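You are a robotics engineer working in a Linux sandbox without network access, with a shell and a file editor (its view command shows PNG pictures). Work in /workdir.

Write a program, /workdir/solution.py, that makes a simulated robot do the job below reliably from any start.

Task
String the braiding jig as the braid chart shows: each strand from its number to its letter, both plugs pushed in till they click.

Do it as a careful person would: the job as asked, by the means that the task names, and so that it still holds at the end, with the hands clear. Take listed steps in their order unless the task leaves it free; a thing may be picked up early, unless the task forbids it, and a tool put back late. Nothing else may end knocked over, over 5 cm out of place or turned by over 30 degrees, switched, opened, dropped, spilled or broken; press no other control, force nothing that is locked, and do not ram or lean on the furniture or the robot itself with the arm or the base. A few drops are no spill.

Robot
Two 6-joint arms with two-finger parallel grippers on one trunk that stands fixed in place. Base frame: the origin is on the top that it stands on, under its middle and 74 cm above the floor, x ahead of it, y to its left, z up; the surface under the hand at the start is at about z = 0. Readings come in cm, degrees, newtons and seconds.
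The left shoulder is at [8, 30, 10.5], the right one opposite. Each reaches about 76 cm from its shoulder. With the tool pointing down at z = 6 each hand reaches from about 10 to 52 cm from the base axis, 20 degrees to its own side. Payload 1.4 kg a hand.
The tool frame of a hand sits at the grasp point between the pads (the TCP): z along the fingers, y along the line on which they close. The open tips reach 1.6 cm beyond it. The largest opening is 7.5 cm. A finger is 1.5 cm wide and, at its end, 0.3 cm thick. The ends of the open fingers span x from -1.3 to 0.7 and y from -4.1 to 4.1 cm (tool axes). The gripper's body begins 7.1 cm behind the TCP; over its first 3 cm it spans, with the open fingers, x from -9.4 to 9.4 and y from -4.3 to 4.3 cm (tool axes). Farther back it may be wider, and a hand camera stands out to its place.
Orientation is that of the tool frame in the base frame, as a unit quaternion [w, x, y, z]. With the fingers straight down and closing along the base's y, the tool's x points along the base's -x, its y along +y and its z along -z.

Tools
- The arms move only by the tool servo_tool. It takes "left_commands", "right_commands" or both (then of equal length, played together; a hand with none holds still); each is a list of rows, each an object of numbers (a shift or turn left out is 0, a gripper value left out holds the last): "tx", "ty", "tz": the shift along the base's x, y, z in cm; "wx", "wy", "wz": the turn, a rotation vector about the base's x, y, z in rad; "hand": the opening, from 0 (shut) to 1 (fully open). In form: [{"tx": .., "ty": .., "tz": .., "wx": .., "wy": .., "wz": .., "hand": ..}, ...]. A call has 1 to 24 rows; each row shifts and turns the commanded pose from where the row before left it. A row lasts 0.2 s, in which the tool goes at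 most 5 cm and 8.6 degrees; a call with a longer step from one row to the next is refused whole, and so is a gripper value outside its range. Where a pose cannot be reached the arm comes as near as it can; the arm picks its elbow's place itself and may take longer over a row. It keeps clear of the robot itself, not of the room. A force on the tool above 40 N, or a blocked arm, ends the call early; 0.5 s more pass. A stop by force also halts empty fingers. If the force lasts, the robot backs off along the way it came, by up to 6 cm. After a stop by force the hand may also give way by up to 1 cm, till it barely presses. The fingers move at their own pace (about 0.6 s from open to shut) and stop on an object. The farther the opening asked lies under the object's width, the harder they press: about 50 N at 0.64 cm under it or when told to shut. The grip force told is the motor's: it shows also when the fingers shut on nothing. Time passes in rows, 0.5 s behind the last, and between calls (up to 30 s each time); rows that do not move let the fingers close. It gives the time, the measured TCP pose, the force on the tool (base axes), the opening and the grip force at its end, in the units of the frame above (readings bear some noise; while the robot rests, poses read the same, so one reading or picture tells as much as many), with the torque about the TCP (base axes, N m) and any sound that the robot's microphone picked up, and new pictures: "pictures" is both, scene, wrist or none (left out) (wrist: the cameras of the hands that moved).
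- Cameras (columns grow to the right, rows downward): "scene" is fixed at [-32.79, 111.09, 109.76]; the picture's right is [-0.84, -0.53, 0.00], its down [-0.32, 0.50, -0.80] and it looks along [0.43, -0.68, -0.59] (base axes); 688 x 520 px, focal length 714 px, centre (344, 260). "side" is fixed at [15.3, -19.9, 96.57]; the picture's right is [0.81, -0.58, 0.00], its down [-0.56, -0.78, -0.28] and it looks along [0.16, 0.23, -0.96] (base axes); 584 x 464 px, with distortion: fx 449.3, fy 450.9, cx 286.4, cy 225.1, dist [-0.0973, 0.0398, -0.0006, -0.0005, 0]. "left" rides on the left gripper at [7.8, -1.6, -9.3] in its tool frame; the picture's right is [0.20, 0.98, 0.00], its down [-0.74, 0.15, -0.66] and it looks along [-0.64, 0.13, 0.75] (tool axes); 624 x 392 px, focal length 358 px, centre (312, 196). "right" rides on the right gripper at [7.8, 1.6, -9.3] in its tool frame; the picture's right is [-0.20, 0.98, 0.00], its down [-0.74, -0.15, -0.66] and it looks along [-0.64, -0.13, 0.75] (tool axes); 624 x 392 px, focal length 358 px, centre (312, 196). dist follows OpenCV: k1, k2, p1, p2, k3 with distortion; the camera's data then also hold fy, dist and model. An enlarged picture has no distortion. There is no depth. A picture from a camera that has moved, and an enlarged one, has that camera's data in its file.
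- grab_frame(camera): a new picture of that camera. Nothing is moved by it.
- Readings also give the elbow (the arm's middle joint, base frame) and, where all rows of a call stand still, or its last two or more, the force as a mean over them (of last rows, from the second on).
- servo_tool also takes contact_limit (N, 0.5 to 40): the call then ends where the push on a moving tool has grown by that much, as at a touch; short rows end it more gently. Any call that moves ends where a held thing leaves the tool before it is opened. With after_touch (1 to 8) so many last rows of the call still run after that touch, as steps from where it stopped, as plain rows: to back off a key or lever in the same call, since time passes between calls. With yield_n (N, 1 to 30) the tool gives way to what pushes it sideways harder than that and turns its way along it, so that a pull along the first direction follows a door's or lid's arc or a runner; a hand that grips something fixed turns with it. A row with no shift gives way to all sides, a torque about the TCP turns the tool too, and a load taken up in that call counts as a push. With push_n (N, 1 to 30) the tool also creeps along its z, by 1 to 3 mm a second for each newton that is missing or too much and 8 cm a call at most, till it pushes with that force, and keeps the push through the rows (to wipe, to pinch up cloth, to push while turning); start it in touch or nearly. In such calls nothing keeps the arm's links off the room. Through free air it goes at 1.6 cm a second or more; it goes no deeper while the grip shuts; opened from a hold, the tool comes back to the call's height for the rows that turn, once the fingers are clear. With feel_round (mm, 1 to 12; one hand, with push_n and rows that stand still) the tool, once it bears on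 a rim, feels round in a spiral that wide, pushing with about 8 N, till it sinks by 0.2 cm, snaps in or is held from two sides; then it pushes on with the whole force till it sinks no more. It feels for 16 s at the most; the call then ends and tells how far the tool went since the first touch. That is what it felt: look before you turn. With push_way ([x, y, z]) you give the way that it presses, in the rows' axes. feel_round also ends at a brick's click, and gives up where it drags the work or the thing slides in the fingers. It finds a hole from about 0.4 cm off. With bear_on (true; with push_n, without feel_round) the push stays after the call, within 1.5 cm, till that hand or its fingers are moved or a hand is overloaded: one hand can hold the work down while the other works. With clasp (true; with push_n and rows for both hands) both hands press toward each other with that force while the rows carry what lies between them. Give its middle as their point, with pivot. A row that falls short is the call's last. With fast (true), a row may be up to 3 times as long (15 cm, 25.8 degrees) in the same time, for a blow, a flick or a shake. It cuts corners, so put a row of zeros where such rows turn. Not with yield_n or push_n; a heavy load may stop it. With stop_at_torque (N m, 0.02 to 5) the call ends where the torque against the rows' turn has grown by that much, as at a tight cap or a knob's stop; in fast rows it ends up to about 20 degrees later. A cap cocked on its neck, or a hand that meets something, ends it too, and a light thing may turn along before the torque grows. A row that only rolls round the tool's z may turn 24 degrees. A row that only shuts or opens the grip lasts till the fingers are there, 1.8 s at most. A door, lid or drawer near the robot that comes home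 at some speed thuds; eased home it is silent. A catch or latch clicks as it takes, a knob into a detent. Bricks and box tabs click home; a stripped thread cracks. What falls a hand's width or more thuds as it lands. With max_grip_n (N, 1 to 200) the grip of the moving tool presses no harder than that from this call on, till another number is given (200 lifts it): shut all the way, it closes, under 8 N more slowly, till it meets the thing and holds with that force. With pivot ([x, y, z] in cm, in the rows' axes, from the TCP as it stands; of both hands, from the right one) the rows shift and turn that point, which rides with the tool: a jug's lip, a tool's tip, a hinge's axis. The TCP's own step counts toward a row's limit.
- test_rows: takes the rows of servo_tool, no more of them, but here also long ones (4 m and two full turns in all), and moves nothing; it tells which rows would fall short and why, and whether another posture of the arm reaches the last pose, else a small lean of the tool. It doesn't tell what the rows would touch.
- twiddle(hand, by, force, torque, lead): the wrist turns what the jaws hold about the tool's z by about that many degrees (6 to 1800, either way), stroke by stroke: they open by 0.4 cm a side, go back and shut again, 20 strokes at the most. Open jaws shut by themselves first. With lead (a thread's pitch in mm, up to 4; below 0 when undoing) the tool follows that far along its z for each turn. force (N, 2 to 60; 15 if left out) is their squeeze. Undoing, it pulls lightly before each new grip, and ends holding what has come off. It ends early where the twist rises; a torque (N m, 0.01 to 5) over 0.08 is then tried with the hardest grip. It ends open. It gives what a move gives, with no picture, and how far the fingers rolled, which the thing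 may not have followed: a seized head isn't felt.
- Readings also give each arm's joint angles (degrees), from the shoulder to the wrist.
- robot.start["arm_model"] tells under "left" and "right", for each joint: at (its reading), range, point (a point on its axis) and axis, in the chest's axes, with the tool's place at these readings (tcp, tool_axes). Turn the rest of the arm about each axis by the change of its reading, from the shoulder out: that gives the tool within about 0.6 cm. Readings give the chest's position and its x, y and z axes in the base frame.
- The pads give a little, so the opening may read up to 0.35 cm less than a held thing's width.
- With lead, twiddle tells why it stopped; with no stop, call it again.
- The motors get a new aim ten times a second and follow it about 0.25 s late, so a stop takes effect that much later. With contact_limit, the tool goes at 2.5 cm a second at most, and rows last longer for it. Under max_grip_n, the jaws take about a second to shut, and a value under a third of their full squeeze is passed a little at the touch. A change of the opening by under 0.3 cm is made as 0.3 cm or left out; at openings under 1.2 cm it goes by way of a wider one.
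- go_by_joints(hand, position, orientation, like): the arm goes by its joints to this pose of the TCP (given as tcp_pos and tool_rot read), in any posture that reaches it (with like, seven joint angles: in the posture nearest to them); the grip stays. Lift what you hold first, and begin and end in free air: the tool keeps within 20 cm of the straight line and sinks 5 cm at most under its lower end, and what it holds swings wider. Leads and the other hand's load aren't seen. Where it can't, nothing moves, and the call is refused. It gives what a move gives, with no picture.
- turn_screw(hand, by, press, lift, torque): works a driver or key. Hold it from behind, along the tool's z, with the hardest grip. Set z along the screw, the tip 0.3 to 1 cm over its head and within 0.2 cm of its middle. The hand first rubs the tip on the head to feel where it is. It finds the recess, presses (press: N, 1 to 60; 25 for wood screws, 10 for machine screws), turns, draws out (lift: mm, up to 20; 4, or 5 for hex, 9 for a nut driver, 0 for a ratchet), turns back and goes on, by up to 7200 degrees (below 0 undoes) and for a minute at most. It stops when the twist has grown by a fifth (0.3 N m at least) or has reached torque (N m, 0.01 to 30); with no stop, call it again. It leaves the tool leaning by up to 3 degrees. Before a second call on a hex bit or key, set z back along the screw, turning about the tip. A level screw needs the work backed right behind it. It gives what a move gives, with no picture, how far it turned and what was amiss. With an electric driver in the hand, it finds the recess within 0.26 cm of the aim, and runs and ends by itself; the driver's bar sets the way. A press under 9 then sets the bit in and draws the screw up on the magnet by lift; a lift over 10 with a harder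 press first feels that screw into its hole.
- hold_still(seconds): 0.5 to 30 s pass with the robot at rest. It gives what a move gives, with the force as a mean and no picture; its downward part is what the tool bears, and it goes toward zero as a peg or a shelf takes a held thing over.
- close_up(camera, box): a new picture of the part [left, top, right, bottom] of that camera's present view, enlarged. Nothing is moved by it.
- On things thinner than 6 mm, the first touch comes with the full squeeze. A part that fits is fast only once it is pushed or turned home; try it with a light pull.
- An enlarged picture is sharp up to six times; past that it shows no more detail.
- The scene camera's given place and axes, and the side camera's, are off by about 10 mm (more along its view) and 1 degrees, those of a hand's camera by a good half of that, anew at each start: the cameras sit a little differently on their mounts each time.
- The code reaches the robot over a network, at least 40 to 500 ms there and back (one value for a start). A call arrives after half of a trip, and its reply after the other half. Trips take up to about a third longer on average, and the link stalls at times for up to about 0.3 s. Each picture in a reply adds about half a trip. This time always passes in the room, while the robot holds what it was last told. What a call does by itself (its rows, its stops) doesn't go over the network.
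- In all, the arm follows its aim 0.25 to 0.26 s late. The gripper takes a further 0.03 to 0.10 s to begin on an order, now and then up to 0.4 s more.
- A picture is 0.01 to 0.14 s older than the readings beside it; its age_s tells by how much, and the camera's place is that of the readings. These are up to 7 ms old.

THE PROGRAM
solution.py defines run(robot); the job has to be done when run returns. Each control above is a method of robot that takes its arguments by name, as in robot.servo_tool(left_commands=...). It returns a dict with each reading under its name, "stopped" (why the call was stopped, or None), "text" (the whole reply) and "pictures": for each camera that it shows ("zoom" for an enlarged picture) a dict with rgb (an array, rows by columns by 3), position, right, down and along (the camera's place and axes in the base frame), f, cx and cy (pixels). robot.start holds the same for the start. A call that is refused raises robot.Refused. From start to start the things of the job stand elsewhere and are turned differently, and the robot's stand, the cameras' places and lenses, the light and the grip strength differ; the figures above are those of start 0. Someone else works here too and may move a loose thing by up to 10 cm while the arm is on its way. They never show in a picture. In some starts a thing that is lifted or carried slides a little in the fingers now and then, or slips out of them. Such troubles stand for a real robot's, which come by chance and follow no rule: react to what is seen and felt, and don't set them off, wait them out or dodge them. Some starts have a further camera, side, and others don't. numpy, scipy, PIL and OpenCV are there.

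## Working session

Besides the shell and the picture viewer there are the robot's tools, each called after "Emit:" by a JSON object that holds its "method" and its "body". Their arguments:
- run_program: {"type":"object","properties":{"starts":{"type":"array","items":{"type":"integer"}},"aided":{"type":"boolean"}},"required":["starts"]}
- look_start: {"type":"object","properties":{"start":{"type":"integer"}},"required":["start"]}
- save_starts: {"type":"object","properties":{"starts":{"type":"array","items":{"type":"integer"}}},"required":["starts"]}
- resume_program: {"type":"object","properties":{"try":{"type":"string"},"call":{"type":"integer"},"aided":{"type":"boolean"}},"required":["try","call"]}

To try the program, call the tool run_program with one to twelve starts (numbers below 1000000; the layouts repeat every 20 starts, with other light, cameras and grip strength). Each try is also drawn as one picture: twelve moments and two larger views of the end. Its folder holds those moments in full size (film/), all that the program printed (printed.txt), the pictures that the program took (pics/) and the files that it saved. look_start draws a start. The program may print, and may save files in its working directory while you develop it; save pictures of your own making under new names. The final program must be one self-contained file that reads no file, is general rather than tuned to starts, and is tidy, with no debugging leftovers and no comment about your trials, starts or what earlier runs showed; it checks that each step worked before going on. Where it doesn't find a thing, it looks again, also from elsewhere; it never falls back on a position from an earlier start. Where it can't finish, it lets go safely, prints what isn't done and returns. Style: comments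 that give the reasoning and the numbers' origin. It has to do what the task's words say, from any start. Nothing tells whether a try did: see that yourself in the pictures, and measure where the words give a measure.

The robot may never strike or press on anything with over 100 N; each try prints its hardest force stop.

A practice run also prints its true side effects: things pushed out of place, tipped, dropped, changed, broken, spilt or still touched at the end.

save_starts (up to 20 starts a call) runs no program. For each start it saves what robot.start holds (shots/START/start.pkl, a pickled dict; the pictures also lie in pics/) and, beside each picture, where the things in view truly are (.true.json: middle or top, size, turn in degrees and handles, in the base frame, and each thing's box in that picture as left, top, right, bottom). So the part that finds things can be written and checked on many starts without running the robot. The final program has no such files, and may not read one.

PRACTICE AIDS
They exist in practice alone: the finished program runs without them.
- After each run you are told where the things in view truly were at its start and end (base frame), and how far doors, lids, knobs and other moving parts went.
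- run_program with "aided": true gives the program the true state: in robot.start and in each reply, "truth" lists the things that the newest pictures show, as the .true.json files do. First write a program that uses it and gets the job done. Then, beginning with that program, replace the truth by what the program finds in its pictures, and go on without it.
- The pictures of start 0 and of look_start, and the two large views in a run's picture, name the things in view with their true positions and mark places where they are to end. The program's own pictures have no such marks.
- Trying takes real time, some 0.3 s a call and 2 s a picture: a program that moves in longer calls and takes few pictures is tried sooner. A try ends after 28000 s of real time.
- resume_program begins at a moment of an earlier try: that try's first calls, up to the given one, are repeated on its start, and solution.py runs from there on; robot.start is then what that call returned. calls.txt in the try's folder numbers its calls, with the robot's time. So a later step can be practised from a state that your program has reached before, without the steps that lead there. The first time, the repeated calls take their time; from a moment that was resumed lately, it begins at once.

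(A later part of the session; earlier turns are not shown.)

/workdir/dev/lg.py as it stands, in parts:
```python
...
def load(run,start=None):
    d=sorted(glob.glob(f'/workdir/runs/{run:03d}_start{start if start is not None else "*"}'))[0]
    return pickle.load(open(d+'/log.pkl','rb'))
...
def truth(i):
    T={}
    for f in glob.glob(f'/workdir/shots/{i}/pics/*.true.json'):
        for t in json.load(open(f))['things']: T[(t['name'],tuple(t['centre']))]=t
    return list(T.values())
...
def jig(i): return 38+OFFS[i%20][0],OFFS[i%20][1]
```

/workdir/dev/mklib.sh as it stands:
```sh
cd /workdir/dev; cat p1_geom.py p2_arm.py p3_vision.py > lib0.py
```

```bash
cd /workdir/dev; cat p3_vision.py
```

```text
# ---------------------------------------------------------------- colours and plugs

COLOURS = ("orange", "green", "blue", "yellow")

# A plug's body and pin as rings (place along the axis from the front face, radius), cm, measured
# in enlarged pictures.
BODY = np.array([(0.0, 0.54), (-0.11, 0.64), (-2.6, 0.64), (-3.3, 0.3)])
PIN = np.array([(0.0, 0.27), (0.7, 0.27), (0.9, 0.15)])
PLUG_RADIUS = 0.65
PIN_LENGTH = 0.9


def colour_score(rgb, colour):
    """Above 0 where a pixel has the strand's colour.

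    Log ratios of the channels do not change with brightness or shadow. All wood here lies within
    red/green 0.1..0.6 and green/blue 0.2..0.9; each strand lies well outside, in its own direction.
    """
    smooth = cv2.GaussianBlur(rgb.astype(np.float32), (0, 0), 0.7)
    log = np.log(smooth + 6)   # the 6 keeps the grain in near-black pixels from looking coloured
    rg, gb = log[..., 0] - log[..., 1], log[..., 1] - log[..., 2]
    score = {"orange": lambda: np.minimum(rg - 0.75, gb - 0.2),
             "green": lambda: np.minimum(-rg - 0.1, gb - 0.25),
             "blue": lambda: np.minimum(-gb - 0.12, 0.1 - rg),
             "yellow": lambda: np.minimum(gb - np.minimum(1.5 * rg + 0.55, 1.2), np.minimum(rg - 0.05, 0.8 - rg))}[colour]()
    return np.minimum(score, (smooth.max(-1) - 20) / 20)


class Plug:
    """A plug's pose: the middle of its front face and the way its pin points."""

    def __init__(self, face, axis):
        self.face, self.axis = np.asarray(face, float), unit(np.asarray(axis, float))

    def at(self, along):
        return self.face + along * self.axis

    def moved(self, R, t):
        return Plug(R @ self.face + t, R @ self.axis)

    def frame(self, eye):
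        """Columns: the axis, the way across it towards the eye, and the third."""
        side = unit(np.cross(self.axis, eye - self.face))
        return np.column_stack([self.axis, np.cross(side, self.axis), side])


def ring_points(rings, angles):
    return np.array([(s, r * np.cos(a), r * np.sin(a)) for s, r in rings for a in angles])


def plug_edges(view, plug):
    """Where the plug shows edges: points (its own frame), their normals in the picture, and on which
    side its colour lies (1 against the normal, -1 along it, 0 both or neither)."""
    frame = plug.frame(view.pos)

    def pixels_of(points):
        return view.project(plug.face + points @ frame.T)

    def curve(corners):
        """Points every 0.08 cm along a line through the corners."""
        along = np.r_[0, np.cumsum(np.linalg.norm(np.diff(corners, axis=0), axis=1))]
        points = np.column_stack([np.interp(np.arange(0, along[-1], 0.08), along, c) for c in corners.T])
        tangent = np.gradient(pixels_of(points), axis=0)
        return points, tangent[:, ::-1] * [1, -1] / (np.linalg.norm(tangent, axis=1, keepdims=True) + 1e-9)

    def silhouette(rings):
        points = ring_points(rings, np.linspace(0, 2 * np.pi, 48, endpoint=False))
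        corners = points[cv2.convexHull(pixels_of(points).astype(np.float32), returnPoints=False)[:, 0]]
        return *curve(np.vstack([corners, corners[:1]])), pixels_of(corners).astype(np.float32)

    def within(points, polygon):
        return np.array([cv2.pointPolygonTest(polygon, tuple(p), False) > 0 for p in pixels_of(points)])

    body, body_normals, body_outline = silhouette(BODY)
    pin, pin_normals, pin_outline = silhouette(PIN)
    on_body = within(pin, body_outline)
    if plug.axis @ (view.pos - plug.face) > 0:   # the front shows: the pin before it, and the chamfer's two rims
        free = ~within(body, pin_outline) & (body[:, 0] > BODY[-1, 0] + 0.05)
        parts = [(pin, pin_normals, -1.0 * on_body)]
        parts += [(*curve(ring_points([ring], np.linspace(-1.2, 1.2, 20))), 0.0) for ring in BODY[:2]]
    else:
        free = body[:, 0] > BODY[-1, 0] + 0.05   # the cord leaves the last ring
        parts = [(pin[~on_body], pin_normals[~on_body], 0.0)]
    parts.append((body[free], body_normals[free], 1.0))
    return [np.concatenate(c) for c in zip(*[(p, n, np.zeros(len(p)) + side) for p, n, side in parts])]


def edge_offsets(image, pixels, normals, reach, sides=None):
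    """How far (px) along each normal the image's clearest edge within reach lies, and its contrast."""
    steps = np.arange(-np.ceil(reach) - 1, np.ceil(reach) + 1.1, 0.5)
    grid = (pixels[:, None] + steps[:, None] * normals[:, None]).astype(np.float32)
    profile = cv2.remap(image, grid[..., 0], grid[..., 1], cv2.INTER_LINEAR, borderMode=cv2.BORDER_REPLICATE)
    change, steps = profile[:, :-4] - profile[:, 4:], steps[2:-2]
    contrast = np.linalg.norm(change, axis=-1) if sides is None else np.maximum(change * sides[:, None], 0)
    best = (contrast * np.exp(-(steps / reach) ** 2)).argmax(1)
    peak = contrast[np.arange(len(best)), best]
    weight = np.maximum(contrast - 0.6 * peak[:, None], 0) * (np.abs(steps - steps[best][:, None]) < 2.1) + 1e-9
    return weight @ steps / weight.sum(1), peak


def fit_plug(view, colour, guess, loose=1.0, slant=0.25, length=9.0):
    """Fit the plug's edges. Its known size gives the distance, so this needs no table plane.

    loose (cm) and slant (rad) tell how far the guess may be off; only `length` cm behind the front
    face are used. Returns the plug and the share of its coloured outline that was found.
    """
    patch = cv2.GaussianBlur((colour_score(view.rgb, colour) > 0).astype(np.float32), (0, 0), 0.8)
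    light = np.sqrt(cv2.GaussianBlur(view.rgb.astype(np.float32), (0, 0), 0.7))
    scale = view.f / np.linalg.norm(guess.face - view.pos)   # pixels a cm
    across = guess.frame(view.pos)[:, 1:]

    def plug_of(x):
        axis = unit(guess.axis + across @ x[3:])
        return Plug(guess.at(-1.3) + x[:3] + 1.3 * axis, axis)

    def pixels_of(x, points):
        plug = plug_of(x)
        return view.project(plug.face + points @ plug.frame(view.pos).T)

    def measure(x, reach, by_colour):
        points, normals, sides = plug_edges(view, plug_of(x))
        pixels = pixels_of(x, points)
        use = (points[:, 0] > -length) & view.inside(pixels, 3) & ((sides != 0) | (not by_colour))
        if use.sum() < 15:
            raise LookupError
        offsets, contrast = edge_offsets(patch if by_colour else light, pixels[use], normals[use],
                                         reach, sides[use] if by_colour else None)
        return points[use], normals[use], pixels[use] + offsets[:, None] * normals[use], np.minimum(contrast / 0.4, 1)

    def refine(x, reaches, by_colour):
        for reach in np.maximum(scale * np.array(reaches), 2):
            points, normals, edges, weight = measure(x, reach, by_colour)
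            x = least_squares(lambda x: np.r_[weight * ((pixels_of(x, points) - edges) * normals).sum(1) / (0.4 * reach),
                                              x[:3] / loose, x[3:] / slant], x, loss="cauchy", max_nfev=6).x
        return x

    # The colour patch cannot be mistaken, so it leads from afar. But gloss and shade eat into it, so
    # the last rounds go by sharp changes of brightness, from several starts; the best covered wins.
    try:
        rough = refine(np.zeros(5), (0.7, 0.4, 0.25, 0.12), True)
        starts = (rough, np.zeros(5), np.r_[rough[:3], 0, 0])
        fits = [refine(x, (0.15, 0.1, 0.06, 0.04, 0.03), False) for x in starts]
        best = max(fits, key=lambda x: measure(x, max(0.015 * scale, 0.8), False)[3].mean()
                   + 0.5 * measure(x, max(0.1 * scale, 2), True)[3].mean())
        return plug_of(best), measure(best, max(0.1 * scale, 2), True)[3].mean()
    except LookupError:   # the plug is out of the picture
        return guess, 0.0


def find_plugs(view, colour, floor):
    """The plugs of a colour in a picture, as (plug, share of its outline found).

    floor(pixels) gives the points where a plug seen there would lie (NaN where none can).
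    """
    patch = cv2.morphologyEx((colour_score(view.rgb, colour) > 0).astype(np.uint8), cv2.MORPH_CLOSE, np.ones((3, 3)))
    rows, columns = np.nonzero(patch)
    points = floor(np.column_stack([columns, rows]))
    radius = cv2.distanceTransform(patch, cv2.DIST_L2, 5)[rows, columns] * ((points - view.pos) @ view.R[:, 2]) / view.f
    thick = np.zeros_like(patch)
    thick[rows, columns] = radius > 0.42   # between the cord's 0.22 and the plug's 0.65
    count, labels = cv2.connectedComponents(cv2.dilate(thick, np.ones((3, 3))))
    found = []
    for i in range(1, count):
        core = points[(labels[rows, columns] == i) & (radius > 0.42)]
        if len(core) < 12:
            continue
        middle = core.mean(0)
        # The cord tells the plug's line and its rear end: it leaves the body straight.
        offsets = (points - middle) * [1, 1, 0]
        distance = np.linalg.norm(offsets, axis=1)
        near = offsets[(distance > 2.6) & (distance < 4.2)]
        line = np.linalg.svd(offsets[distance < 2.4], full_matrices=False)[2][0]
        cord = [np.sum(near @ way > 0.85 * np.linalg.norm(near, axis=1)) for way in (line, -line)]
        if max(cord) >= 5:
            axis = -line if cord[0] > cord[1] else line
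            plug, share = fit_plug(view, colour, Plug(middle + 1.35 * axis, axis), loose=0.5, slant=0.15)
            if share > 0.5:
                found.append((plug, share))
    return found


DEBUG = {}

# ---------------------------------------------------------------- the jig

# A rail's frame: origin amid its four sockets on the inner face, x towards 1 or A, z up, y as the
# base's. The figures (cm) were triangulated from close views of the rails.
SOCKET_X = np.array([6.0, 2.0, -2.0, -6.0])
RAIL_TOP = 1.51          # over the sockets
ARROW_Y = 0.72           # an arrow mark's centroid, from the inner face
GLYPHS = {1: [(-0.09, 1.30), (-0.03, 1.32), (0.0, 1.25), (-0.01, 1.23)],     # centroids of 1..4 and
          -1: [(-0.04, 1.26), (0.02, 1.22), (0.02, 1.17), (0.03, 1.22)]}     # A..D, from their arrows
SOCKET_Z = 3.2           # over the table


class Rail:
    """Pose of the number rail (side 1) or the letter rail (side -1)."""

    def __init__(self, side, origin, R=np.eye(3)):
        self.side, self.origin, self.R = side, np.asarray(origin, float), R

    def socket(self, k):
        return self.origin + SOCKET_X[k] * self.R[:, 0]

    @property
    def inward(self):
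        """The way a plug is pushed."""
        return self.side * self.R[:, 1]

    def marks(self):
        """The four arrows, then the four glyphs, in the rail's frame."""
        glyphs = np.array(GLYPHS[self.side])
        x = np.r_[SOCKET_X, SOCKET_X + glyphs[:, 0]]
        y = self.side * (ARROW_Y + np.r_[np.zeros(4), glyphs[:, 1]])
        return np.column_stack([x, y, np.full(8, RAIL_TOP)])


def dark_marks(view, rail, slack):
    """Small dark spots on the rail's top plane: centroids (rail frame) and areas (cm2)."""
    res = 20   # pixels a cm
    x, y = np.meshgrid(np.arange(-9 - slack, 9 + slack, 1 / res),
                       rail.side * 1.5 + np.arange(-3 - slack, 3 + slack, 1 / res), indexing="ij")
    grid = np.stack([x, y, np.full_like(x, RAIL_TOP)], -1)
    world = grid @ rail.R.T + rail.origin
    grey = cv2.GaussianBlur(view.sample(view.rgb, world)[..., :2].astype(np.float32).sum(-1), (0, 0), 0.7) + 2
    # Closing over 0.95 cm wipes out the print and leaves the wood with its shadows.
    dark = 1 - grey / cv2.morphologyEx(grey, cv2.MORPH_CLOSE, cv2.getStructuringElement(cv2.MORPH_ELLIPSE, (19, 19)))
    inside = view.inside(view.project(world), 2)
    count, labels, stats, _ = cv2.connectedComponentsWithStats((dark > 0.4).astype(np.uint8))
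    centres, areas = [], []
    for i in range(1, count):
        left, top, w, h, size = stats[i]
        box = np.s_[top - 4:top + h + 4, left - 4:left + w + 4]
        if size < 15 or max(w, h) > 3 * res or min(left, top) < 4 or not inside[box].all():
            continue
        spot = labels[box] == i
        depth = np.percentile(dark[box][spot], 80)
        weight = np.clip(2 * dark[box] / depth - 0.5, 0, 1) * ndimage.binary_dilation(spot, iterations=2)
        if depth > 0.5:
            centres.append(np.tensordot(weight, grid[box]) / weight.sum())
            areas.append(weight.sum() / res ** 2)
    return np.array(centres).reshape(-1, 3), np.array(areas)


def find_rail(view, guess, slack):
    """The rail's pose from its marks, or None; the guess may be off by slack (cm).

    The marks repeat every 4 cm, so with a slack over half of that all four arrows must show.
    """
    centres, areas = dark_marks(view, guess, slack)
    seen = centres[:, 0] + 1j * centres[:, 1]
    marks = guess.marks()
    model = marks[:, 0] + 1j * marks[:, 1]
    is_arrow, is_glyph = (areas > 0.1) & (areas < 0.42), (areas > 0.5) & (areas < 1.7)
    wrong_kind = ~np.vstack([np.tile(is_arrow, (4, 1)), np.tile(is_glyph, (4, 1))])
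    best = None
    for i, j in itertools.permutations(np.flatnonzero(is_arrow), 2):
        for a, b in itertools.combinations(range(4), 2):
            zoom = (seen[i] - seen[j]) / (model[a] - model[b])
            shift = (seen[i] + seen[j] - model[a] - model[b]) / 2
            if not (0.75 < abs(zoom) < 1.3 and abs(np.angle(zoom)) < 0.3 and abs(shift.real) < slack):
                continue
            distance = np.abs((seen[i] + zoom * (model - model[a]))[:, None] - seen) + 9 * wrong_kind
            hit = distance.min(1) < 0.35
            score = hit.sum() - distance.min(1)[hit].sum() / 2
            enough = hit.sum() >= 4 if slack <= 2 else hit[:4].all() and hit.sum() >= 7
            if enough and hit[4:].any() and (best is None or score > best[0]):
                best = score, marks[hit], centres[distance.argmin(1)[hit]]
    if best is None:
        return None
    points, pixels = best[1], view.project(best[2] @ guess.R.T + guess.origin)

    def rail_of(x):
        return Rail(guess.side, guess.origin + x[:3], rot(x[3:]) @ guess.R)

    def misses(x):
        rail = rail_of(x)
        return view.project(points @ rail.R.T + rail.origin) - pixels

    # Clean marks fit to about 0.1 px; one that a finger or a cord cuts into is dropped.
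    while True:
        x = least_squares(lambda x: np.r_[misses(x).ravel() / 0.1, x[:3] / 3, x[3:] / 0.05], np.zeros(6), method="lm").x
        miss = np.linalg.norm(misses(x), axis=1)
        if miss.max() < 0.4:
            DEBUG.update(marks=len(points), miss=miss.max())
            return rail_of(x)
        if len(points) <= 5:
            return None
        points, pixels = np.delete(points, miss.argmax(), 0), np.delete(pixels, miss.argmax(), 0)


# ---------------------------------------------------------------- the hand's camera

def fingertips(width):
    """The two fingertips' front corners, as they show to the hand's camera (tool frame)."""
    return np.array([[0.62, y * (width / 2 + 0.15), 1.6] for y in (-1, 1)])


def camera_shift(view, arm):
    """How far the camera truly sits from its given place (camera axes), from the open fingertips."""
    tips = fingertips(arm.width) @ arm.R.T + arm.p
    red = view.rgb[..., 0].copy()
    for colour in COLOURS:   # a dark strand behind a finger must not pass for a part of it
        red[cv2.dilate((colour_score(view.rgb, colour) > 0).astype(np.uint8), np.ones((3, 3))) > 0] = 200
    red = cv2.GaussianBlur(red.astype(np.float32), (0, 0), 0.8)
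    pixels = []
    for u, v in view.project(tips).astype(int):
        window = red[v - 70:v + 90, u - 70:u + 70]
        dark = window < (np.percentile(window, 4) + np.median(window[:60])) / 2
        count, labels = cv2.connectedComponents(dark.astype(np.uint8), connectivity=4)
        if not dark[-20:].any():
            return None
        rows, columns = np.nonzero(labels == 1 + np.bincount(labels[-20:].ravel(), minlength=count)[1:].argmax())
        end = rows <= rows.min() + 5
        pixels.append((columns[end].mean() + u - 70, rows[end].mean() + v - 73))
    fit = least_squares(lambda x: (view.project(tips - view.R @ x) - pixels).ravel(), np.zeros(3))
    return fit.x if np.abs(fit.fun).max() < 1.5 and np.linalg.norm(fit.x) < 2.2 else None
```

```bash
cd /workdir/dev; cat x_bot.py lg.py dbg.py mont.py; cat e5.py e6.py
```

```text
import pickle,time
np.set_printoptions(precision=2,suppress=True,linewidth=170)
class Bot:
    def __init__(s,robot):
        s.robot=robot; s.log=[('start','start',{},robot.start)]
        s.L,s.R=Arm(robot.start if 'arm_model' in robot.start else MODEL(robot.start),'left'),Arm(robot.start if 'arm_model' in robot.start else MODEL(robot.start),'right')
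    def call(s,name,tag='',**k):
        o=getattr(s.robot,name)(**k); s.L.read(o); s.R.read(o); s.log.append((tag,name,k,o))
        ex=[l for l in o['text'].split('\n') if not l.startswith(('left_','right_','chest','clock','left joints','right joints')) and name!='close_up' and l!='taken']
        if ex: print('   >>',tag,ex)
        return o
    def move(s,paths,tag='',step=3.0,hand=None,**kw):
        n=max(rows_needed(p,step) for p in paths.values())
        rows={a:rows_along(p,n) for a,p in paths.items()}
        if hand is not None:
            for a in rows: rows[a][0]['hand']=hand
        pics=kw.pop('pictures',None)
        for i in range(0,n,24):
            o=s.call('servo_tool',tag,**{a.name+'_commands':r[i:i+24] for a,r in rows.items()},**kw,**({'pictures':pics} if pics and i+24>=n else {}))
            if o['stopped']: break
        return o
    def save(s): pickle.dump(s.log,open('log.pkl','wb'))
import pickle,glob,json
import numpy as np
np.set_printoptions(precision=2,suppress=True,linewidth=170)
def load(run,start=None):
    d=sorted(glob.glob(f'/workdir/runs/{run:03d}_start{start if start is not None else "*"}'))[0]
    return pickle.load(open(d+'/log.pkl','rb'))
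def shot(i): return pickle.load(open(f'/workdir/shots/{i}/start.pkl','rb'))
def truth(i):
    T={}
    for f in glob.glob(f'/workdir/shots/{i}/pics/*.true.json'):
        for t in json.load(open(f))['things']: T[(t['name'],tuple(t['centre']))]=t
    return list(T.values())
OFFS={0:(0,0),1:(0,-5),12:(-10,0),15:(-5,5),19:(-5,-5),**{i:(0,5) for i in (2,3,5,6)},**{i:(-5,0) for i in (4,11,17,18)},**{i:(0,-5) for i in (7,8,9,10,13,14,16)}}
def jig(i): return 38+OFFS[i%20][0],OFFS[i%20][1]
from lg import *
from lib0 import *
import lib0
def draw_plug(v,plug,crop=None,size=400):
    pts=plug_edges(v,plug)[0]; c=v.project(plug.face+pts@plug.frame(v.pos).T); lo,hi=c.min(0),c.max(0); m=(lo+hi)/2; h=(hi-lo).max()*.65
    if crop: m=v.project(plug.face); h=crop*v.f/np.linalg.norm(plug.face-v.pos)
    k=size/(2*h); A=np.array([[k,0,size/2-k*m[0]],[0,k,size/2-k*m[1]]])
    im=cv2.warpAffine(v.rgb,A,(size,size),flags=cv2.INTER_CUBIC)
    T=lambda p:(p*k+A[:,2])
    for p in T(c): cv2.circle(im,tuple((p*16).astype(int).tolist()),16,(255,255,255),-1,cv2.LINE_AA,4)
    return im
def sheet(ims,cols,name='m'):
    ims=list(ims)
    while len(ims)%cols: ims.append(0*ims[0])
    cv2.imwrite(f'/workdir/tmp/{name}.png',np.vstack([np.hstack(ims[i:i+cols]) for i in range(0,len(ims),cols)])[...,::-1])
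def text(im,s,y=14): cv2.putText(im,s,(3,y),0,.45,(0,0,0),3);cv2.putText(im,s,(3,y),0,.45,(255,255,0),1);return im
def toolpose(o,h):
    w,x,y,z=o[h+'_tool_rot'];return np.array(o[h+'_tcp_pos']),Rotation.from_quat([x,y,z,w]).as_matrix()
def plot(series,w=700,h=180,lines=True,title=''):
    im=np.full((h,w,3),255,np.uint8)
    X=np.concatenate([np.asarray(s[0],float) for s in series]);Y=np.concatenate([np.asarray(s[1],float) for s in series])
    x0,x1,y0,y1=X.min(),X.max()+1e-9,Y.min(),Y.max()+1e-9
    T=lambda x,y:(int(40+(x-x0)/(x1-x0)*(w-50)),int(h-15-(y-y0)/(y1-y0)*(h-25)))
    for y in np.linspace(y0,y1,5): cv2.line(im,T(x0,y),T(x1,y),(220,220,220));cv2.putText(im,'%.2f'%y,(0,T(x0,y)[1]),0,.33,(0,0,0))
    for x in np.linspace(x0,x1,5): cv2.putText(im,'%.1f'%x,(T(x,y0)[0]-15,h-2),0,.33,(0,0,0))
    if x0<0<x1: cv2.line(im,T(0,y0),T(0,y1),(150,150,150))
    for s,c in zip(series,[(0,0,255),(255,80,0),(0,150,0),(150,0,150),(0,0,0)]):
        P=[T(x,y) for x,y in zip(*s)]
        for p in P: cv2.circle(im,p,2,c,-1)
        if lines: cv2.polylines(im,[np.array(P)],False,c,1,cv2.LINE_AA)
    cv2.putText(im,title,(50,12),0,.4,(0,0,0))
    return im
import sys
from PIL import Image, ImageDraw
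def mont(files,out,cols=2,scale=1.0):
    ims=[Image.open(f).convert('RGB') for f in files]
    w=int(max(i.width for i in ims)*scale);h=int(max(i.height for i in ims)*scale)
    M=Image.new('RGB',(w*cols,h*((len(ims)+cols-1)//cols)))
    for k,(f,i) in enumerate(zip(files,ims)):
        i=i.resize((int(i.width*scale),int(i.height*scale)),Image.LANCZOS)
        ImageDraw.Draw(i).text((3,3),f.split('/')[-1][:-4],fill=(255,255,0)); M.paste(i,((k%cols)*w,(k//cols)*h))
    M.save(out)
if __name__=='__main__':
    import glob
    d=glob.glob(f'/workdir/runs/{sys.argv[1]}*')[0]
    fs=[]
    for a in sys.argv[4:]:
        fs+=sorted(glob.glob(f'{d}/pics/{a}*.png')) if a[0].isdigit() else sorted(glob.glob(f'{d}/{a}'))
    mont(fs,'/workdir/tmp/m.png',int(sys.argv[2]),float(sys.argv[3]))
def run(robot):
    b=Bot(robot)
    def one(a,tag,pose,**k): return b.move({a:a.swing(*a.mirrored(*pose))},tag,**k)
    def view(a,o,key=None):
        v=View(o['pictures'][key or a.name]); v.pos=v.pos+v.R@a.shift; return v
    def zoom(a,v,pt,half,tag):
        c=v.project(pt)
        return view(a,b.call('close_up',tag,camera=a.name,box=[int(c[0]-half),int(c[1]-half*.628),int(c[0]+half),int(c[1]+half*.628)]),'zoom')
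    def side(pt,half=50,tag='side'):
        c=View(robot.start['pictures']['side']).project(pt)
        b.call('close_up',tag,camera='side',box=[int(c[0]-half),int(c[1]-half*.8),int(c[0]+half),int(c[1]+half*.8)])
    def cmd(a,tag,rows,**k): return b.call('servo_tool',tag,**{a.name+'_commands':rows},**k)
    rails={}
    for a in (b.L,b.R):
        a.shift=camera_shift(View(robot.start['pictures'][a.name]),a)
    o=b.move({a:a.swing(*a.mirrored(28,26,14,-45,10,0)) for a in (b.L,b.R)},'park',pictures='wrist')
    for a in (b.L,b.R):
        print('shift',a.shift,camera_shift(View(o['pictures'][a.name]),a))
    def pick(a,colour,t):
        az=t['yaw']+90; u=-heading(az); plug=Plug(np.array(t['centre'])+1.2*u,u)
        pitch=-15 if np.hypot(*(plug.face-a.points[0])[:2])<15 else 0
        pitch=0
        for h in (6,3,1.2):
            R=tool(azimuth(-plug.axis),pitch); g=plug.at(-1.5)+[0,0,0.95+h]
            o=b.move({a:(a.swing if h==6 else a.line)(g,R)},'hover',hand=0.45,step=3 if h==6 else 1,pictures='wrist')
            v=view(a,o); plug,q=fit_plug(v,colour,plug,loose=1.5 if h==6 else .5)
            print('hover',h,q,plug.face,plug.axis,'tool',a.R.T@(plug.face-a.p))
        g=plug.at(-1.5); d=(g-a.p)*[1,1,0]
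        cmd(a,'centre',[row(d)])
        o=cmd(a,'touch',[row((0,0,-.2))]*14,contact_limit=5,pictures='wrist'); print(o['stopped'],a.p,a.force)
        v=view(a,o); plug,q=fit_plug(v,colour,plug,loose=.5); print('touch',q,'tool',a.R.T@(plug.face-a.p),a.R.T@plug.axis)
        held=Plug(a.R.T@(plug.face-a.p)*[1,0,0]+[0,0,.95],a.R.T@plug.axis*[1,0,1])
        zoom(a,v,plug.at(-1),90,'pre')
        o=cmd(a,'shut',[row(hand=0)],pictures='wrist'); print('w',a.width)
        zoom(a,view(a,o),plug.face,52,'held0')
        return held
    def insert(a,held,k,off):
        rail=rails[a]
        b.move({a:a.line(a.p+[0,0,9],a.R)},'lift',step=2)
        R=tool(-90*a.side,0,15*a.side)
        p=rail.socket(k)-rail.inward*(held.face[0]+.9+3)+[0,0,8]
        b.move({a:a.swing(p,R)},'over',step=2)
        for gap,dz in ((2.5,1.5),(1.6,0),(1.0,0),(0.6,0),(0.3,0)):
            now=held.moved(a.R,a.p)
            turn=np.cross(now.axis,rail.inward); R=rot(turn)@a.R
            tip=rail.socket(k)-rail.inward*gap+[0,0,dz]+off
            o=b.move({a:a.line(tip-R@held.at(.9),R)},'appr',step=1.5,pictures='wrist')
            v=view(a,o); r=find_rail(v,rail,1.5)
            if r is not None: rail=r
            print(gap,r is not None,DEBUG.get('marks'),'err',rail.R.T@(held.moved(a.R,a.p).at(.9)-rail.socket(k)),rail.origin,np.degrees(rotvec(rail.R)))
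        zoom(a,v,held.moved(a.R,a.p).face,52,'held1'); side(rail.socket(k))
        p0=a.p
        o=cmd(a,'push',[row()]*5,push_n=20,feel_round=5,push_way=list(map(float,rail.inward)),pictures='wrist')
        print('pushed',a.p-p0,a.force,o['clock'],o['stopped'])
        v=view(a,o); zoom(a,v,held.moved(a.R,a.p).face,52,'held2'); side(rail.socket(k))
        r=find_rail(v,rail,1.5)
        if r is not None: print('in',r.R.T@(held.moved(a.R,a.p).at(.9)-r.socket(k)))
        o=cmd(a,'open',[row(hand=.35),row()],pictures='wrist'); print('opened',a.p-p0,a.force)
        zoom(a,view(a,o),held.moved(a.R,a.p).face,90,'open')
        o=b.move({a:a.line(a.p-a.R[:,2]*7,a.R)},'up',step=1.5,pictures='wrist'); side(rail.socket(k))
    for a,jobs in ((b.L,[('blue',2,(0,0,0)),('orange',0,(.25,0,0))]),(b.R,[('yellow',1,(0,0,.25))])):
        o=one(a,'rail',(33,12,13,-90,-10,15),hand=0.2,pictures='wrist')
        rails[a]=find_rail(view(a,o),Rail(a.side,[33,a.side*10.3,3.2]),5); print(rails[a].origin,DEBUG)
        for colour,k,off in jobs:
            t=min([t for t in robot.start['truth'] if t['name']==colour+' cord plug'],key=lambda t:t['centre'][0])
            insert(a,pick(a,colour,t),k,np.array(off)); b.save()
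        one(a,'park',(28,26,14,-45,10,0))
    b.save()
K=np.array([80,80,80,10,10,10.])
def run(robot):
    b=Bot(robot); a=b.L
    o=b.call('hold_still',seconds=.5)
    def cmd(tag,rows,**k):
        return b.call('servo_tool',tag,**{a.name+'_commands':rows},**k)
    def tr(o): return [(t['centre'],t['yaw'],t['tilt']) for t in o.get('truth',[]) if t['name']=='orange cord plug' and t['centre'][1]<15]
    tip=np.array([2.4,0,1.1]); R0=a.R; t0=a.p+a.R@tip
    def settle(t,R,n=6,tol=.04):
        E=[]
        for i in range(n):
            e=t-a.p-a.R@tip; E.append(np.abs(e[[0,2]]).max())
            if E[-1]<tol and abs(e[1])<.1: break
            w=rotvec(R@a.R.T)
            cmd('s',[row(t-R@tip-a.p,w)])
        print('  settle',np.array(E))
    def spring(F):
        p,R,pts,ax=a.forward(a.q)
        return np.vstack([np.cross(ax,p-pts).T,ax.T])@((np.cross(ax,p+R@tip-pts)@F/100)/K)
    for dx,dz in [(0,0),(0,.2),(0,.4),(0,-.2),(0,-.4),(-.2,0),(-.4,0),(-.6,0),(.2,0)]:
        t=t0+[dx,-.3,dz]
        settle(t+[0,-.4,0],R0,2);settle(t,R0)
        o=cmd('look',[row()],pictures='wrist'); s0=tr(o); p0=a.p+a.R@tip
        d=spring(np.array([0,4,0]))
        o=cmd('in',[row((0,.3,0))]*4+[row(d[:3]/4,d[3:]/4)]*4+[row()]*2,pictures='wrist')
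        print(dx,dz,s0,'->',tr(o),a.p+a.R@tip-p0,np.degrees(rotvec(a.R@R0.T)),o['left_mean force'])
        cmd('out',[row(-d[:3]/4,-d[3:]/4)]*4+[row((0,-.4,0))]*4)
    b.save()
```

View /workdir/start0/pics/000_scene.png

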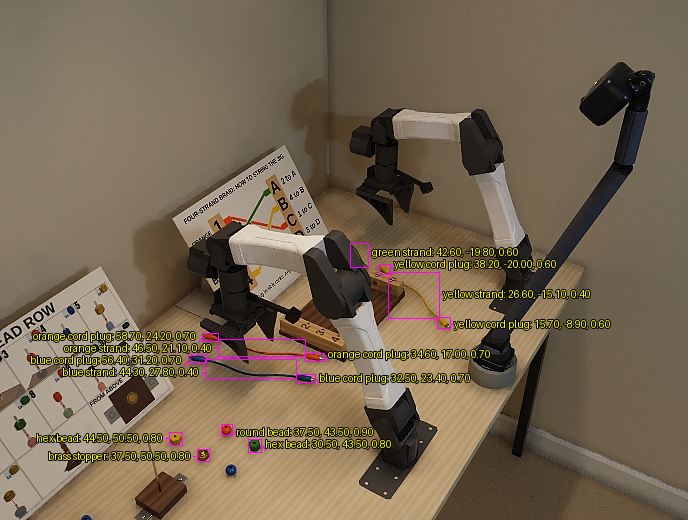

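```bash
cd /workdir/dev; cat t_sv.py t_lay.py cover3.py e7.py; ls ../runs ../shots; python -c "
from lg import *
L=load(9)
for tag,name,k,o in L[:3]+L[-3:]: print(tag,name,list(o.keys())); print(o['text'][:900] if 'text' in o else '')
" | head -120
```

```text
from dbg import *
import time,sys
for st in (0,3,4,8,10,12,14,15):
    L=load(11,st); xc,yc=jig(st); T=truth(st); print('start',st)
    for h in('left','right'):
        a=Arm(L[0][3],h); S=[]
        for tag,n,k,o in L:
            a.read(o); S.append(camera_shift(View(o['pictures'][h]),a))
        ok=np.array([s for s in S if s is not None]); sh=np.median(ok,0); print(h,len(ok),'spread',np.abs(ok-sh).max(1))
        out=[];rs=[]
        for tag,n,k,o in L:
            v=View(o['pictures'][h]); v.pos=v.pos+v.R@sh
            r=find_rail(v,Rail(a.side,[34,a.side*11.3,3.3]),8)
            if r: rs.append(f'{tag}{r.origin-[xc,yc+a.side*11.3,3.3]}')
            def floor(px):
                p=v.on_plane(px,.65); p[(p[:,0]>xc+15)|(np.abs(p[:,1]-yc)>41)|(p[:,0]<0)|(np.linalg.norm(p-v.pos,axis=1)>50)]=np.nan; return p
            for c in COLOURS:
                for pl,q in find_plugs(v,c,floor):
                    ts=sorted([t for t in T if t['name']==c+' cord plug'],key=lambda t:t['centre'][0])
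                    j=int(np.argmin([np.linalg.norm(pl.at(-1.2)-t['centre']) for t in ts])); t=ts[j]
                    u=heading(t['yaw']+90); u*=np.sign(u[0])*(1 if j else -1)
                    out.append(f"{c[0]}{j}:{tag[-1]} q{q:.1f} d{np.linalg.norm((pl.at(-1.2)-t['centre'])[:2]):.1f} a{(azimuth(pl.axis)-azimuth(u)+180)%360-180:.0f}")
        print('   ',' '.join(rs)); print('   ',' | '.join(sorted(out)))
from dbg import *
C=dict(orange=(255,90,0),green=(0,150,0),blue=(0,60,220),yellow=(220,180,0))
ims=[]
for i in range(20):
    T=truth(i); im=np.full((270,340,3),255,np.uint8); P=lambda x,y:(int(170-y*3.8),int(260-x*3.8))
    xc,yc=jig(i)
    cv2.rectangle(im,P(xc-9.2,yc-14),P(xc+9.2,yc+14),(120,80,50),1); cv2.line(im,P(xc+16.5,yc-21),P(xc+16.5,yc+21),(0,0,0))
    for y in (-30,30): cv2.circle(im,P(6,y),15,(0,0,0))
    cv2.circle(im,P(0,0),19,(0,0,0))
    for c in C:
        pl=[t for t in T if t['name']==c+' cord plug']
        for t in pl:
            u=heading(t['yaw']+90)*2.1;p=np.array(t['centre']);cv2.line(im,P(*(p-u)[:2]),P(*(p+u)[:2]),C[c],4)
        if len(pl)==2: cv2.line(im,P(*pl[0]['centre'][:2]),P(*pl[1]['centre'][:2]),C[c],1,cv2.LINE_AA)
    for t in T:
        if 'bead' in t['name'] and 'leaf' not in t['name']: cv2.circle(im,P(*t['centre'][:2]),4,(150,0,150))
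    cv2.rectangle(im,(0,0),(339,269),(200,200,200));ims.append(text(im,f'{i} {xc:.0f} {yc:.0f}'))
sheet(ims,4)
from dbg import *
from scipy.optimize import differential_evolution
import sys
S=[shot(i) for i in range(20)]; a=Arm(S[0],'left')
dark=np.mean([s['pictures']['left']['rgb'].max(2)<70 for s in S],0)>0.3
v=View(S[0]['pictures']['left']); cp=a.R.T@(v.pos-a.p); cR=a.R.T@v.R
def vis(pose,G):
    p,R=a.mirrored(*pose); c=p+R@cp; P=(G-c)@(R@cR); u=312+357.8*P[...,0]/P[...,2];w=196+357.8*P[...,1]/P[...,2]
    ok=(P[...,2]>0)&(u>8)&(u<615)&(w>8)&(w<384);ok[ok]=~dark[w[ok].astype(int),u[ok].astype(int)]
    return ok,c
def grid(x0,x1,y0,y1,z=0,d=2):
    X,Y=np.meshgrid(np.arange(x0,x1+.1,d),np.arange(y0,y1+.1,d)); return np.c_[X.ravel(),Y.ravel(),0*X.ravel()+z]
def info(pose):
    q,m=a.solve(*a.mirrored(*pose)); return q,m,a.forward(q)[2]
def best(G,ymin=14,seed=1):
    def g(x):
        q,m,pts=info(x); ok,c=vis(x,G); d=np.linalg.norm(G-c,axis=1)
        return -ok.mean()+np.mean(d/np.sqrt(max(c[2],1)/d))/400+max(0,8-m)*.03+max(0,pts[2:,1].max()-33)*.1+max(0,c[1]-35)*.1
    r=differential_evolution(g,[(14,36),(ymin,34),(13,36),(-150,70),(-50,50),(-50,50)],maxiter=30,popsize=8,seed=seed,polish=False)
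    return tuple(int(t) for t in r.x.round())
def show(pose):
    X,Y=np.meshgrid(np.arange(65,0,-.25),np.arange(45,-25,-.25),indexing='ij')
    ok,c=vis(pose,np.stack([X,Y,0*X],-1)); im=np.dstack([ok*200+30]*3).astype(np.uint8)
    for i in range(20):
        for t in truth(i):
            if 'plug' in t['name']: x,y,_=t['centre']; cv2.circle(im,(int((45-abs(y))*4),int((65-x)*4)),2,(255,0,0),-1)
    cv2.rectangle(im,(int((45-13)*4),int((65-45)*4)),(int((45+13)*4),int((65-28)*4)),(0,0,255),1)
    q,m,pts=info(pose); print(pose,'m',round(m),'elbow',pts[2],'cam',c)
    return text(im,str(pose))
if __name__=='__main__':
    P=[best(grid(5,38,4,38)),best(grid(5,24,4,36)),best(grid(20,40,10,38)),best(grid(34,54,8,38)),best(grid(10,32,-14,14),8),best(grid(20,48,-18,18,2),8)]
    sheet([show(p) for p in P],3)
def run(robot):
    b=Bot(robot)
    for i,pose in enumerate([(26,21,16,-25,20,0),(22,20,13,-45,-10,0),(30,18,15,-95,10,20),(27,19,14,-122,27,9),(31,22,13,-125,-10,0),(27,28,13,-134,-9,-4)]):
        b.move({a:a.swing(*a.mirrored(*pose)) for a in (b.L,b.R)},f'p{i}',pictures='wrist')
    b.save()
../runs:
002_start11
003_start11
004_start11
004_start12
004_start13
004_start3
004_start5
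004_start8
005_start11
006_start11
007_start11
008_start11
009_start11
010_start11
011_start0
011_start10
011_start12
011_start14
011_start15
011_start3
011_start4
011_start8

../shots:
0
1
10
11
12
13
14
15
16
17
18
19
2
3
4
5
6
7
8
9
start start ['stopped', 'text', 'clock', 'left_tcp_pos', 'left_tool_rot', 'left_ft_force', 'left_mean force', 'left_torque', 'left_gripper_width', 'left_grip_force', 'left_joint angles', 'left_elbow', 'right_tcp_pos', 'right_tool_rot', 'right_ft_force', 'right_mean force', 'right_torque', 'right_gripper_width', 'right_grip_force', 'right_joint angles', 'right_elbow', "left joints allow a turn about the tool's z of", 'the left tool went since the first touch', 'chest position', 'chest axes', 'truth', 'pictures', 'arm_model']
clock: 99.2
left_tcp_pos: [38.8, 9.7, 4.84]
left_tool_rot: [0.115, 0.725, 0.677, 0.045]
left_ft_force: [-6.5, -9.9, -2.9]
left_mean force: [-2.5, -9.41, -0.75]
left_torque: [-0.08, -0.01, 0.11]
left_gripper_width: 1.16
left_grip_force: 56.2
left_joint angles: [38.5, 19.4, 0.0, 100.2, 46.6, 93.2, -55.7]
left_elbow: [14.4, 23.31, 35.38]
right_tcp_pos: [27.99, -26.1, 13.93]
right_tool_rot: [0.077, -0.376, 0.923, 0.031]
right_ft_force: [-0.4, 0.0, -0.5]
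right_mean force: [0.01, -0.03, 0.06]
right_torque: [0.02, -0.02, 0.01]
right_gripper_width: 7.5
right_grip_force: 0.0
right_joint angles: [12.3, -9.9, 0.0, 109.5, 72.3, 85.1, -31.7]
right_elbow: [3.5, -30.5, 36.52]
left joints allow a turn about the tool's z of: [60.0, -180.0]
the left tool went since the first touch: [-0.13, 0.45, 0.55]
chest position: [-0.0, 0.01, 10.51]
chest axes: [[1.0, 0.0, 0.0], [0.0, 1.0, 0.0], [0.0, 0.0, 1.0]]
fix servo_tool ['stopped', 'text', 'clock', 'left_tcp_pos', 'left_tool_rot', 'left_ft_force', 'left_mean force', 'left_torque', 'left_gripper_width', 'left_grip_force', 'left_joint angles', 'left_elbow', 'right_tcp_pos', 'right_tool_rot', 'right_ft_force', 'right_mean force', 'right_torque', 'right_gripper_width', 'right_grip_force', 'right_joint angles', 'right_elbow', "left joints allow a turn about the tool's z of", 'chest position', 'chest axes', 'truth', 'pictures']
clock: 101.0
left_tcp_pos: [38.82, 9.54, 4.67]
left_tool_rot: [0.077, 0.727, 0.677, 0.08]
left_ft_force: [-4.7, -8.2, 0.5]
left_mean force: [-5.67, -8.31, -0.05]
left_torque: [-0.18, 0.09, 0.09]
left_gripper_width: 1.16
left_grip_force: 55.9
left_joint angles: [40.7, 23.3, 0.0, 95.7, 51.2, 98.1, -54.1]
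left_elbow: [15.39, 21.91, 34.8]
right_tcp_pos: [27.99, -26.1, 13.93]
right_tool_rot: [0.077, -0.376, 0.923, 0.031]
right_ft_force: [0.5, 0.0, 0.7]
right_mean force: [0.07, -0.37, 0.4]
right_torque: [0.02, 0.03, -0.03]
right_gripper_width: 7.5
right_grip_force: 0.0
right_joint angles: [12.3, -9.9, 0.0, 109.5, 72.3, 85.1, -31.7]
right_elbow: [3.5, -30.5, 36.52]
left joints allow a turn about the tool's z of: [60.0, -180.0]
chest position: [-0.0, 0.01, 10.51]
chest axes: [[1.0, 0.0, 0.0], [0.0, 1.0, 0.0], [0.0, 0.0, 1.0]]
fwd servo_tool ['stopped', 'text', 'clock', 'left_tcp_pos', 'left_tool_rot', 'left_ft_force', 'left_mean force', 'left_torque', 'left_gripper_width', 'left_grip_force', 'left_joint angles', 'left_elbow', 'right_tcp_pos', 'right_tool_rot', 'right_ft_force', 'right_mean force', 'right_torque', 'right_gripper_width', 'right_grip_force', 'right_joint angles', 'right_elbow', "left joints allow a turn about the tool's z of", 'chest position', 'chest axes', 'truth', 'pictures']
clock: 102.9
left_tcp_pos: [38.82, 9.64, 4.59]
left_tool_rot: [0.064, 0.728, 0.676, 0.093]
left_ft_force: [-4.6, -11.2, 1.8]
left_mean force: [-5.99, -11.99, 2.47]
left_torque: [-0.15, 0.06, 0.05]
left_gripper_width: 1.16
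left_grip_force: 56.0
left_joint angles: [41.3, 24.4, 0.0, 94.6, 52.4, 99.9, -53.6]
left_elbow: [15.69, 21.49, 34.49]
right_tcp_pos: [27.99, -26.1, 13.93]
right_tool_rot: [0.077, -0.376, 0.923, 0.031]
right_ft_force: [-0.4, -0.5, 0.7]
right_mean force: [-0.3, -0.09, -0.08]
right_torque: [0.0, 0.0, 0.01]
right_gripper_width: 7.5
right_grip_force: 0.0
right_joint angles: [12.3, -9.9, 0.0, 109.5, 72.3, 85.1, -31.7]
right_elbow: [3.5, -30.5, 36.52]
left joints allow a turn about the tool's z of: [60.0, -180.0]
chest position: [-0.0, 0.01, 10.51]
chest axes: [[1.0, 0.0, 0.0], [0.0, 1.0, 0.0], [0.0, 0.0, 1.0]]
back servo_tool ['stopped', 'text', 'clock', 'left_tcp_pos', 'left_tool_rot', 'left_ft_force', 'left_mean force', 'left_torque', 'left_gripper_width', 'left_grip_force', 'left_joint angles', 'left_elbow', 'right_tcp_pos', 'right_tool_rot', 'right_ft_force', 'right_mean force', 'right_torque', 'right_gripper_width', 'right_grip_force', 'right_joint angles', 'right_elbow', "left joints allow a turn about the tool's z of", 'chest position', 'chest axes', 'truth', 'pictures']
clock: 135.6
left_tcp_pos: [38.96, 9.54, 4.07]
left_tool_rot: [0.068, 0.729, 0.675, 0.09]
left_ft_force: [-5.1, 9.5, -1.1]
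left_mean force: [-5.6, 9.79, -1.5]
left_torque: [-0.1, -0.01, 0.07]
left_gripper_width: 1.18
left_grip_force: 56.1
left_joint angles: [41.1, 24.6, 0.0, 95.5, 50.9, 99.4, -54.1]
left_elbow: [15.8, 21.5, 34.51]
right_tcp_pos: [27.99, -26.09, 13.93]
right_tool_rot: [0.077, -0.376, 0.923, 0.031]
right_ft_force: [0.0, -0.6, -0.3]
right_mean force: [0.18, -0.46, 0.1]
right_torque: [-0.02, 0.02, -0.03]
right_gripper_width: 7.5
right_grip_force: 0.0
right_joint angles: [12.3, -10.0, 0.0, 109.5, 72.3, 85.1, -31.7]
right_elbow: [3.5, -30.5, 36.52]
left joints allow a turn about the tool's z of: [60.0, -180.0]
chest position: [-0.0, 0.01, 10.51]
chest axes: [[1.0, 0.0, 0.0], [0.0, 1.0, 0.0], [0.0, 0.0, 1.0]]
back servo_tool ['stopped', 'text', 'clock', 'left_tcp_pos', 'left_tool_rot', 'left_ft_force', 'left_mean force', 'left_torque', 'left_gripper_width', 'left_grip_force', 'left_joint angles', 'left_elbow', 'right_tcp_pos', 'right_tool_rot', 'right_ft_force', 'right_mean force', 'right_torque', 'right_gripper_width', 'right_grip_force', 'right_joint angles', 'right_elbow', "left joints allow a turn about the tool's z of", 'chest position', 'chest axes', 'truth', 'pictures']
clock: 137.4
left_tcp_pos: [38.98, 9.45, 4.07]
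left_tool_rot: [0.07, 0.727, 0.677, 0.09]
left_ft_force: [-6.1, 12.0, -1.3]
left_mean force: [-6.62, 13.02, -0.56]
left_torque: [-0.01, 0.02, 0.07]
left_gripper_width: 1.18
left_grip_force: 56.6
left_joint angles: [41.1, 24.7, 0.0, 95.4, 50.8, 99.4, -53.7]
left_elbow: [15.81, 21.41, 34.49]
right_tcp_pos: [27.99, -26.09, 13.93]
right_tool_rot: [0.077, -0.376, 0.923, 0.031]
right_ft_force: [-0.2, -0.3, -1.0]
right_mean force: [0.12, 0.17, -0.24]
right_torque: [-0.01, -0.01, 0.02]
right_gripper_width: 7.5
right_grip_force: 0.0
right_joint angles: [12.3, -10.0, 0.0, 109.5, 72.3, 85.1, -31.7]
right_elbow: [3.5, -30.5, 36.52]
left joints allow a turn about the tool's z of: [60.0, -180.0]
chest position: [-0.0, 0.01, 10.51]
chest axes: [[1.0, 0.0, 0.0], [0.0, 1.0, 0.0], [0.0, 0.0, 1.0]]
back servo_tool ['stopped', 'text', 'clock', 'left_tcp_pos', 'left_tool_rot', 'left_ft_force', 'left_mean force', 'left_torque', 'left_gripper_width', 'left_grip_force', 'left_joint angles', 'left_elbow', 'right_tcp_pos', 'right_tool_rot', 'right_ft_force', 'right_mean force', 'right_torque', 'right_gripper_width', 'right_grip_force', 'right_joint angles', 'right_elbow', "left joints allow a turn about the tool's z of", 'chest position', 'chest axes', 'truth', 'pictures']
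clock: 139.2
left_tcp_pos: [38.97, 9.34, 4.04]
left_tool_rot: [0.071, 0.727, 0.677, 0.09]
```

```bash
cd /workdir/dev; sh mklib.sh; python t_lay.py; python -c "
from lg import *
for i in range(20):
    T=truth(i); s=''
    for c in ('orange','blue','green','yellow'):
        pl=sorted([t for t in T if t['name']==c+' cord plug'],key=lambda t:t['centre'][0])
        s+=' |'+c[0]+' '+' '.join('(%.0f,%.0f,%.1f;%.0f)'%(*t['centre'],(t['yaw']+180)%180-90) for t in pl)
    print(i,jig(i),s)
"
```

```text
0 (38, 0)  |o (35,17,0.7;17) (59,24,0.7;17) |b (32,23,0.7;18) (56,31,0.7;18) |g (31,-15,0.6;-24) (54,-26,0.6;-27) |y (16,-9,0.6;-27) (38,-20,0.6;-25)
1 (38, -5)  |o (21,14,0.7;5) (46,16,0.7;5) |b (17,24,0.7;-10) (42,20,0.7;-10) |g (25,-32,0.7;16) (50,-27,0.7;12) |y (26,-24,0.7;-31) (47,-36,0.7;-31)
2 (38, 5)  |o (16,26,0.7;3) (42,27,0.7;3) |b (13,18,0.7;8) (38,22,0.7;8) |g (13,-15,0.7;-23) (36,-25,0.7;-23) |y (26,-14,0.7;-17) (50,-21,0.7;-17)
3 (38, 5)  |o (19,32,0.7;-20) (43,26,0.7;-4) |b (27,29,0.6;-18) (51,21,0.6;-20) |g (18,-18,0.7;-5) (43,-21,0.7;-5) |y (30,-14,0.7;-15) (55,-21,0.7;-15)
4 (33, 0)  |o (21,20,0.7;-15) (45,14,0.6;-15) |b (18,16,0.7;26) (40,26,0.7;26) |g (27,-29,0.7;8) (52,-25,0.7;8) |y (19,-20,0.7;-2) (44,-20,0.7;-2)
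5 (38, 5)  |o (16,20,0.7;11) (41,24,0.7;11) |b (27,36,0.7;-9) (51,32,0.7;-9) |g (14,-11,0.6;-30) (36,-23,0.6;-30) |y (26,-23,0.7;29) (48,-10,0.6;29)
6 (38, 5)  |o (18,26,0.7;-9) (43,22,0.7;-9) |b (15,37,0.7;-20) (39,28,0.7;-20) |g (13,-16,0.7;-15) (37,-22,0.7;-15) |y (25,-10,0.7;-8) (50,-14,0.7;-8)
7 (38, -5)  |o (15,13,0.7;-6) (40,11,0.7;-6) |b (24,16,0.7;2) (49,17,0.7;2) |g (23,-30,0.7;-11) (48,-35,0.7;-11) |y (16,-20,0.7;2) (41,-19,0.7;2)
8 (38, -5)  |o (16,15,0.7;-11) (40,10,0.7;-11) |b (22,24,0.7;-5) (46,22,0.7;-5) |g (16,-25,0.7;-4) (41,-27,0.7;-5) |y (14,-30,0.6;13) (39,-23,0.6;15)
9 (38, -5)  |o (16,13,0.7;6) (41,16,0.7;6) |b (18,17,0.7;23) (41,27,0.7;23) |g (30,-31,0.7;4) (55,-29,0.7;4) |y (17,-25,0.7;-2) (42,-26,0.7;-2)
10 (38, -5)  |o (15,4,0.7;24) (39,12,0.7;15) |b (15,16,0.7;5) (40,18,0.7;5) |g (36,-29,0.7;-2) (62,-30,0.7;-2) |y (16,-11,0.6;-26) (38,-22,0.6;-22)
11 (33, 0)  |o (11,17,0.7;5) (36,20,0.7;5) |b (19,27,0.7;-1) (44,27,0.7;-1) |g (8,-10,0.7;-10) (33,-15,0.7;-10) |y (18,-21,0.7;11) (43,-17,0.7;11)
12 (28, 0)  |o (16,20,0.7;-12) (41,16,0.7;-3) |b (6,15,0.6;3) (31,15,0.6;-2) |g (14,-22,0.7;-19) (38,-31,0.7;-19) |y (7,-16,0.7;-1) (32,-16,0.7;-1)
13 (38, -5)  |o (20,8,0.7;19) (45,14,0.7;12) |b (15,17,0.7;-19) (39,10,0.7;-11) |g (25,-31,0.7;-8) (50,-34,0.7;-8) |y (25,-23,0.7;-4) (50,-25,0.7;-4)
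14 (38, -5)  |o (16,20,0.7;-14) (41,14,0.7;-13) |b (24,18,0.7;1) (49,18,0.6;1) |g (13,-22,0.7;-29) (35,-34,0.7;-29) |y (24,-18,0.7;-20) (47,-26,0.7;-20)
15 (33, 5)  |o (12,16,0.7;28) (34,28,0.7;30) |b (19,29,0.7;-18) (43,21,0.7;-19) |g (17,-20,0.7;-10) (42,-24,0.7;-10) |y (21,-10,0.7;-14) (46,-16,0.7;-14)
16 (38, -5)  |o (11,15,0.7;1) (36,15,0.7;1) |b (24,23,0.7;-8) (49,19,0.7;-8) |g (16,-11,0.6;-27) (38,-22,0.6;-25) |y (14,-22,0.7;-12) (38,-27,0.7;-12)
17 (33, 0)  |o (17,19,0.6;2) (42,19,0.7;1) |b (23,26,0.7;-29) (44,14,0.7;-29) |g (21,-28,0.7;-6) (46,-30,0.7;-6) |y (23,-21,0.7;2) (48,-20,0.7;2)
18 (33, 0)  |o (9,17,0.7;6) (34,19,0.7;6) |b (18,23,0.7;29) (40,35,0.7;29) |g (14,-30,0.7;13) (39,-24,0.7;13) |y (20,-19,0.7;9) (45,-15,0.7;9)
19 (33, -5)  |o (20,12,0.7;-1) (46,11,0.7;-1) |b (18,16,0.7;23) (41,26,0.7;23) |g (23,-27,0.7;-9) (47,-31,0.7;-9) |y (11,-17,0.7;-24) (34,-28,0.7;-24)
```

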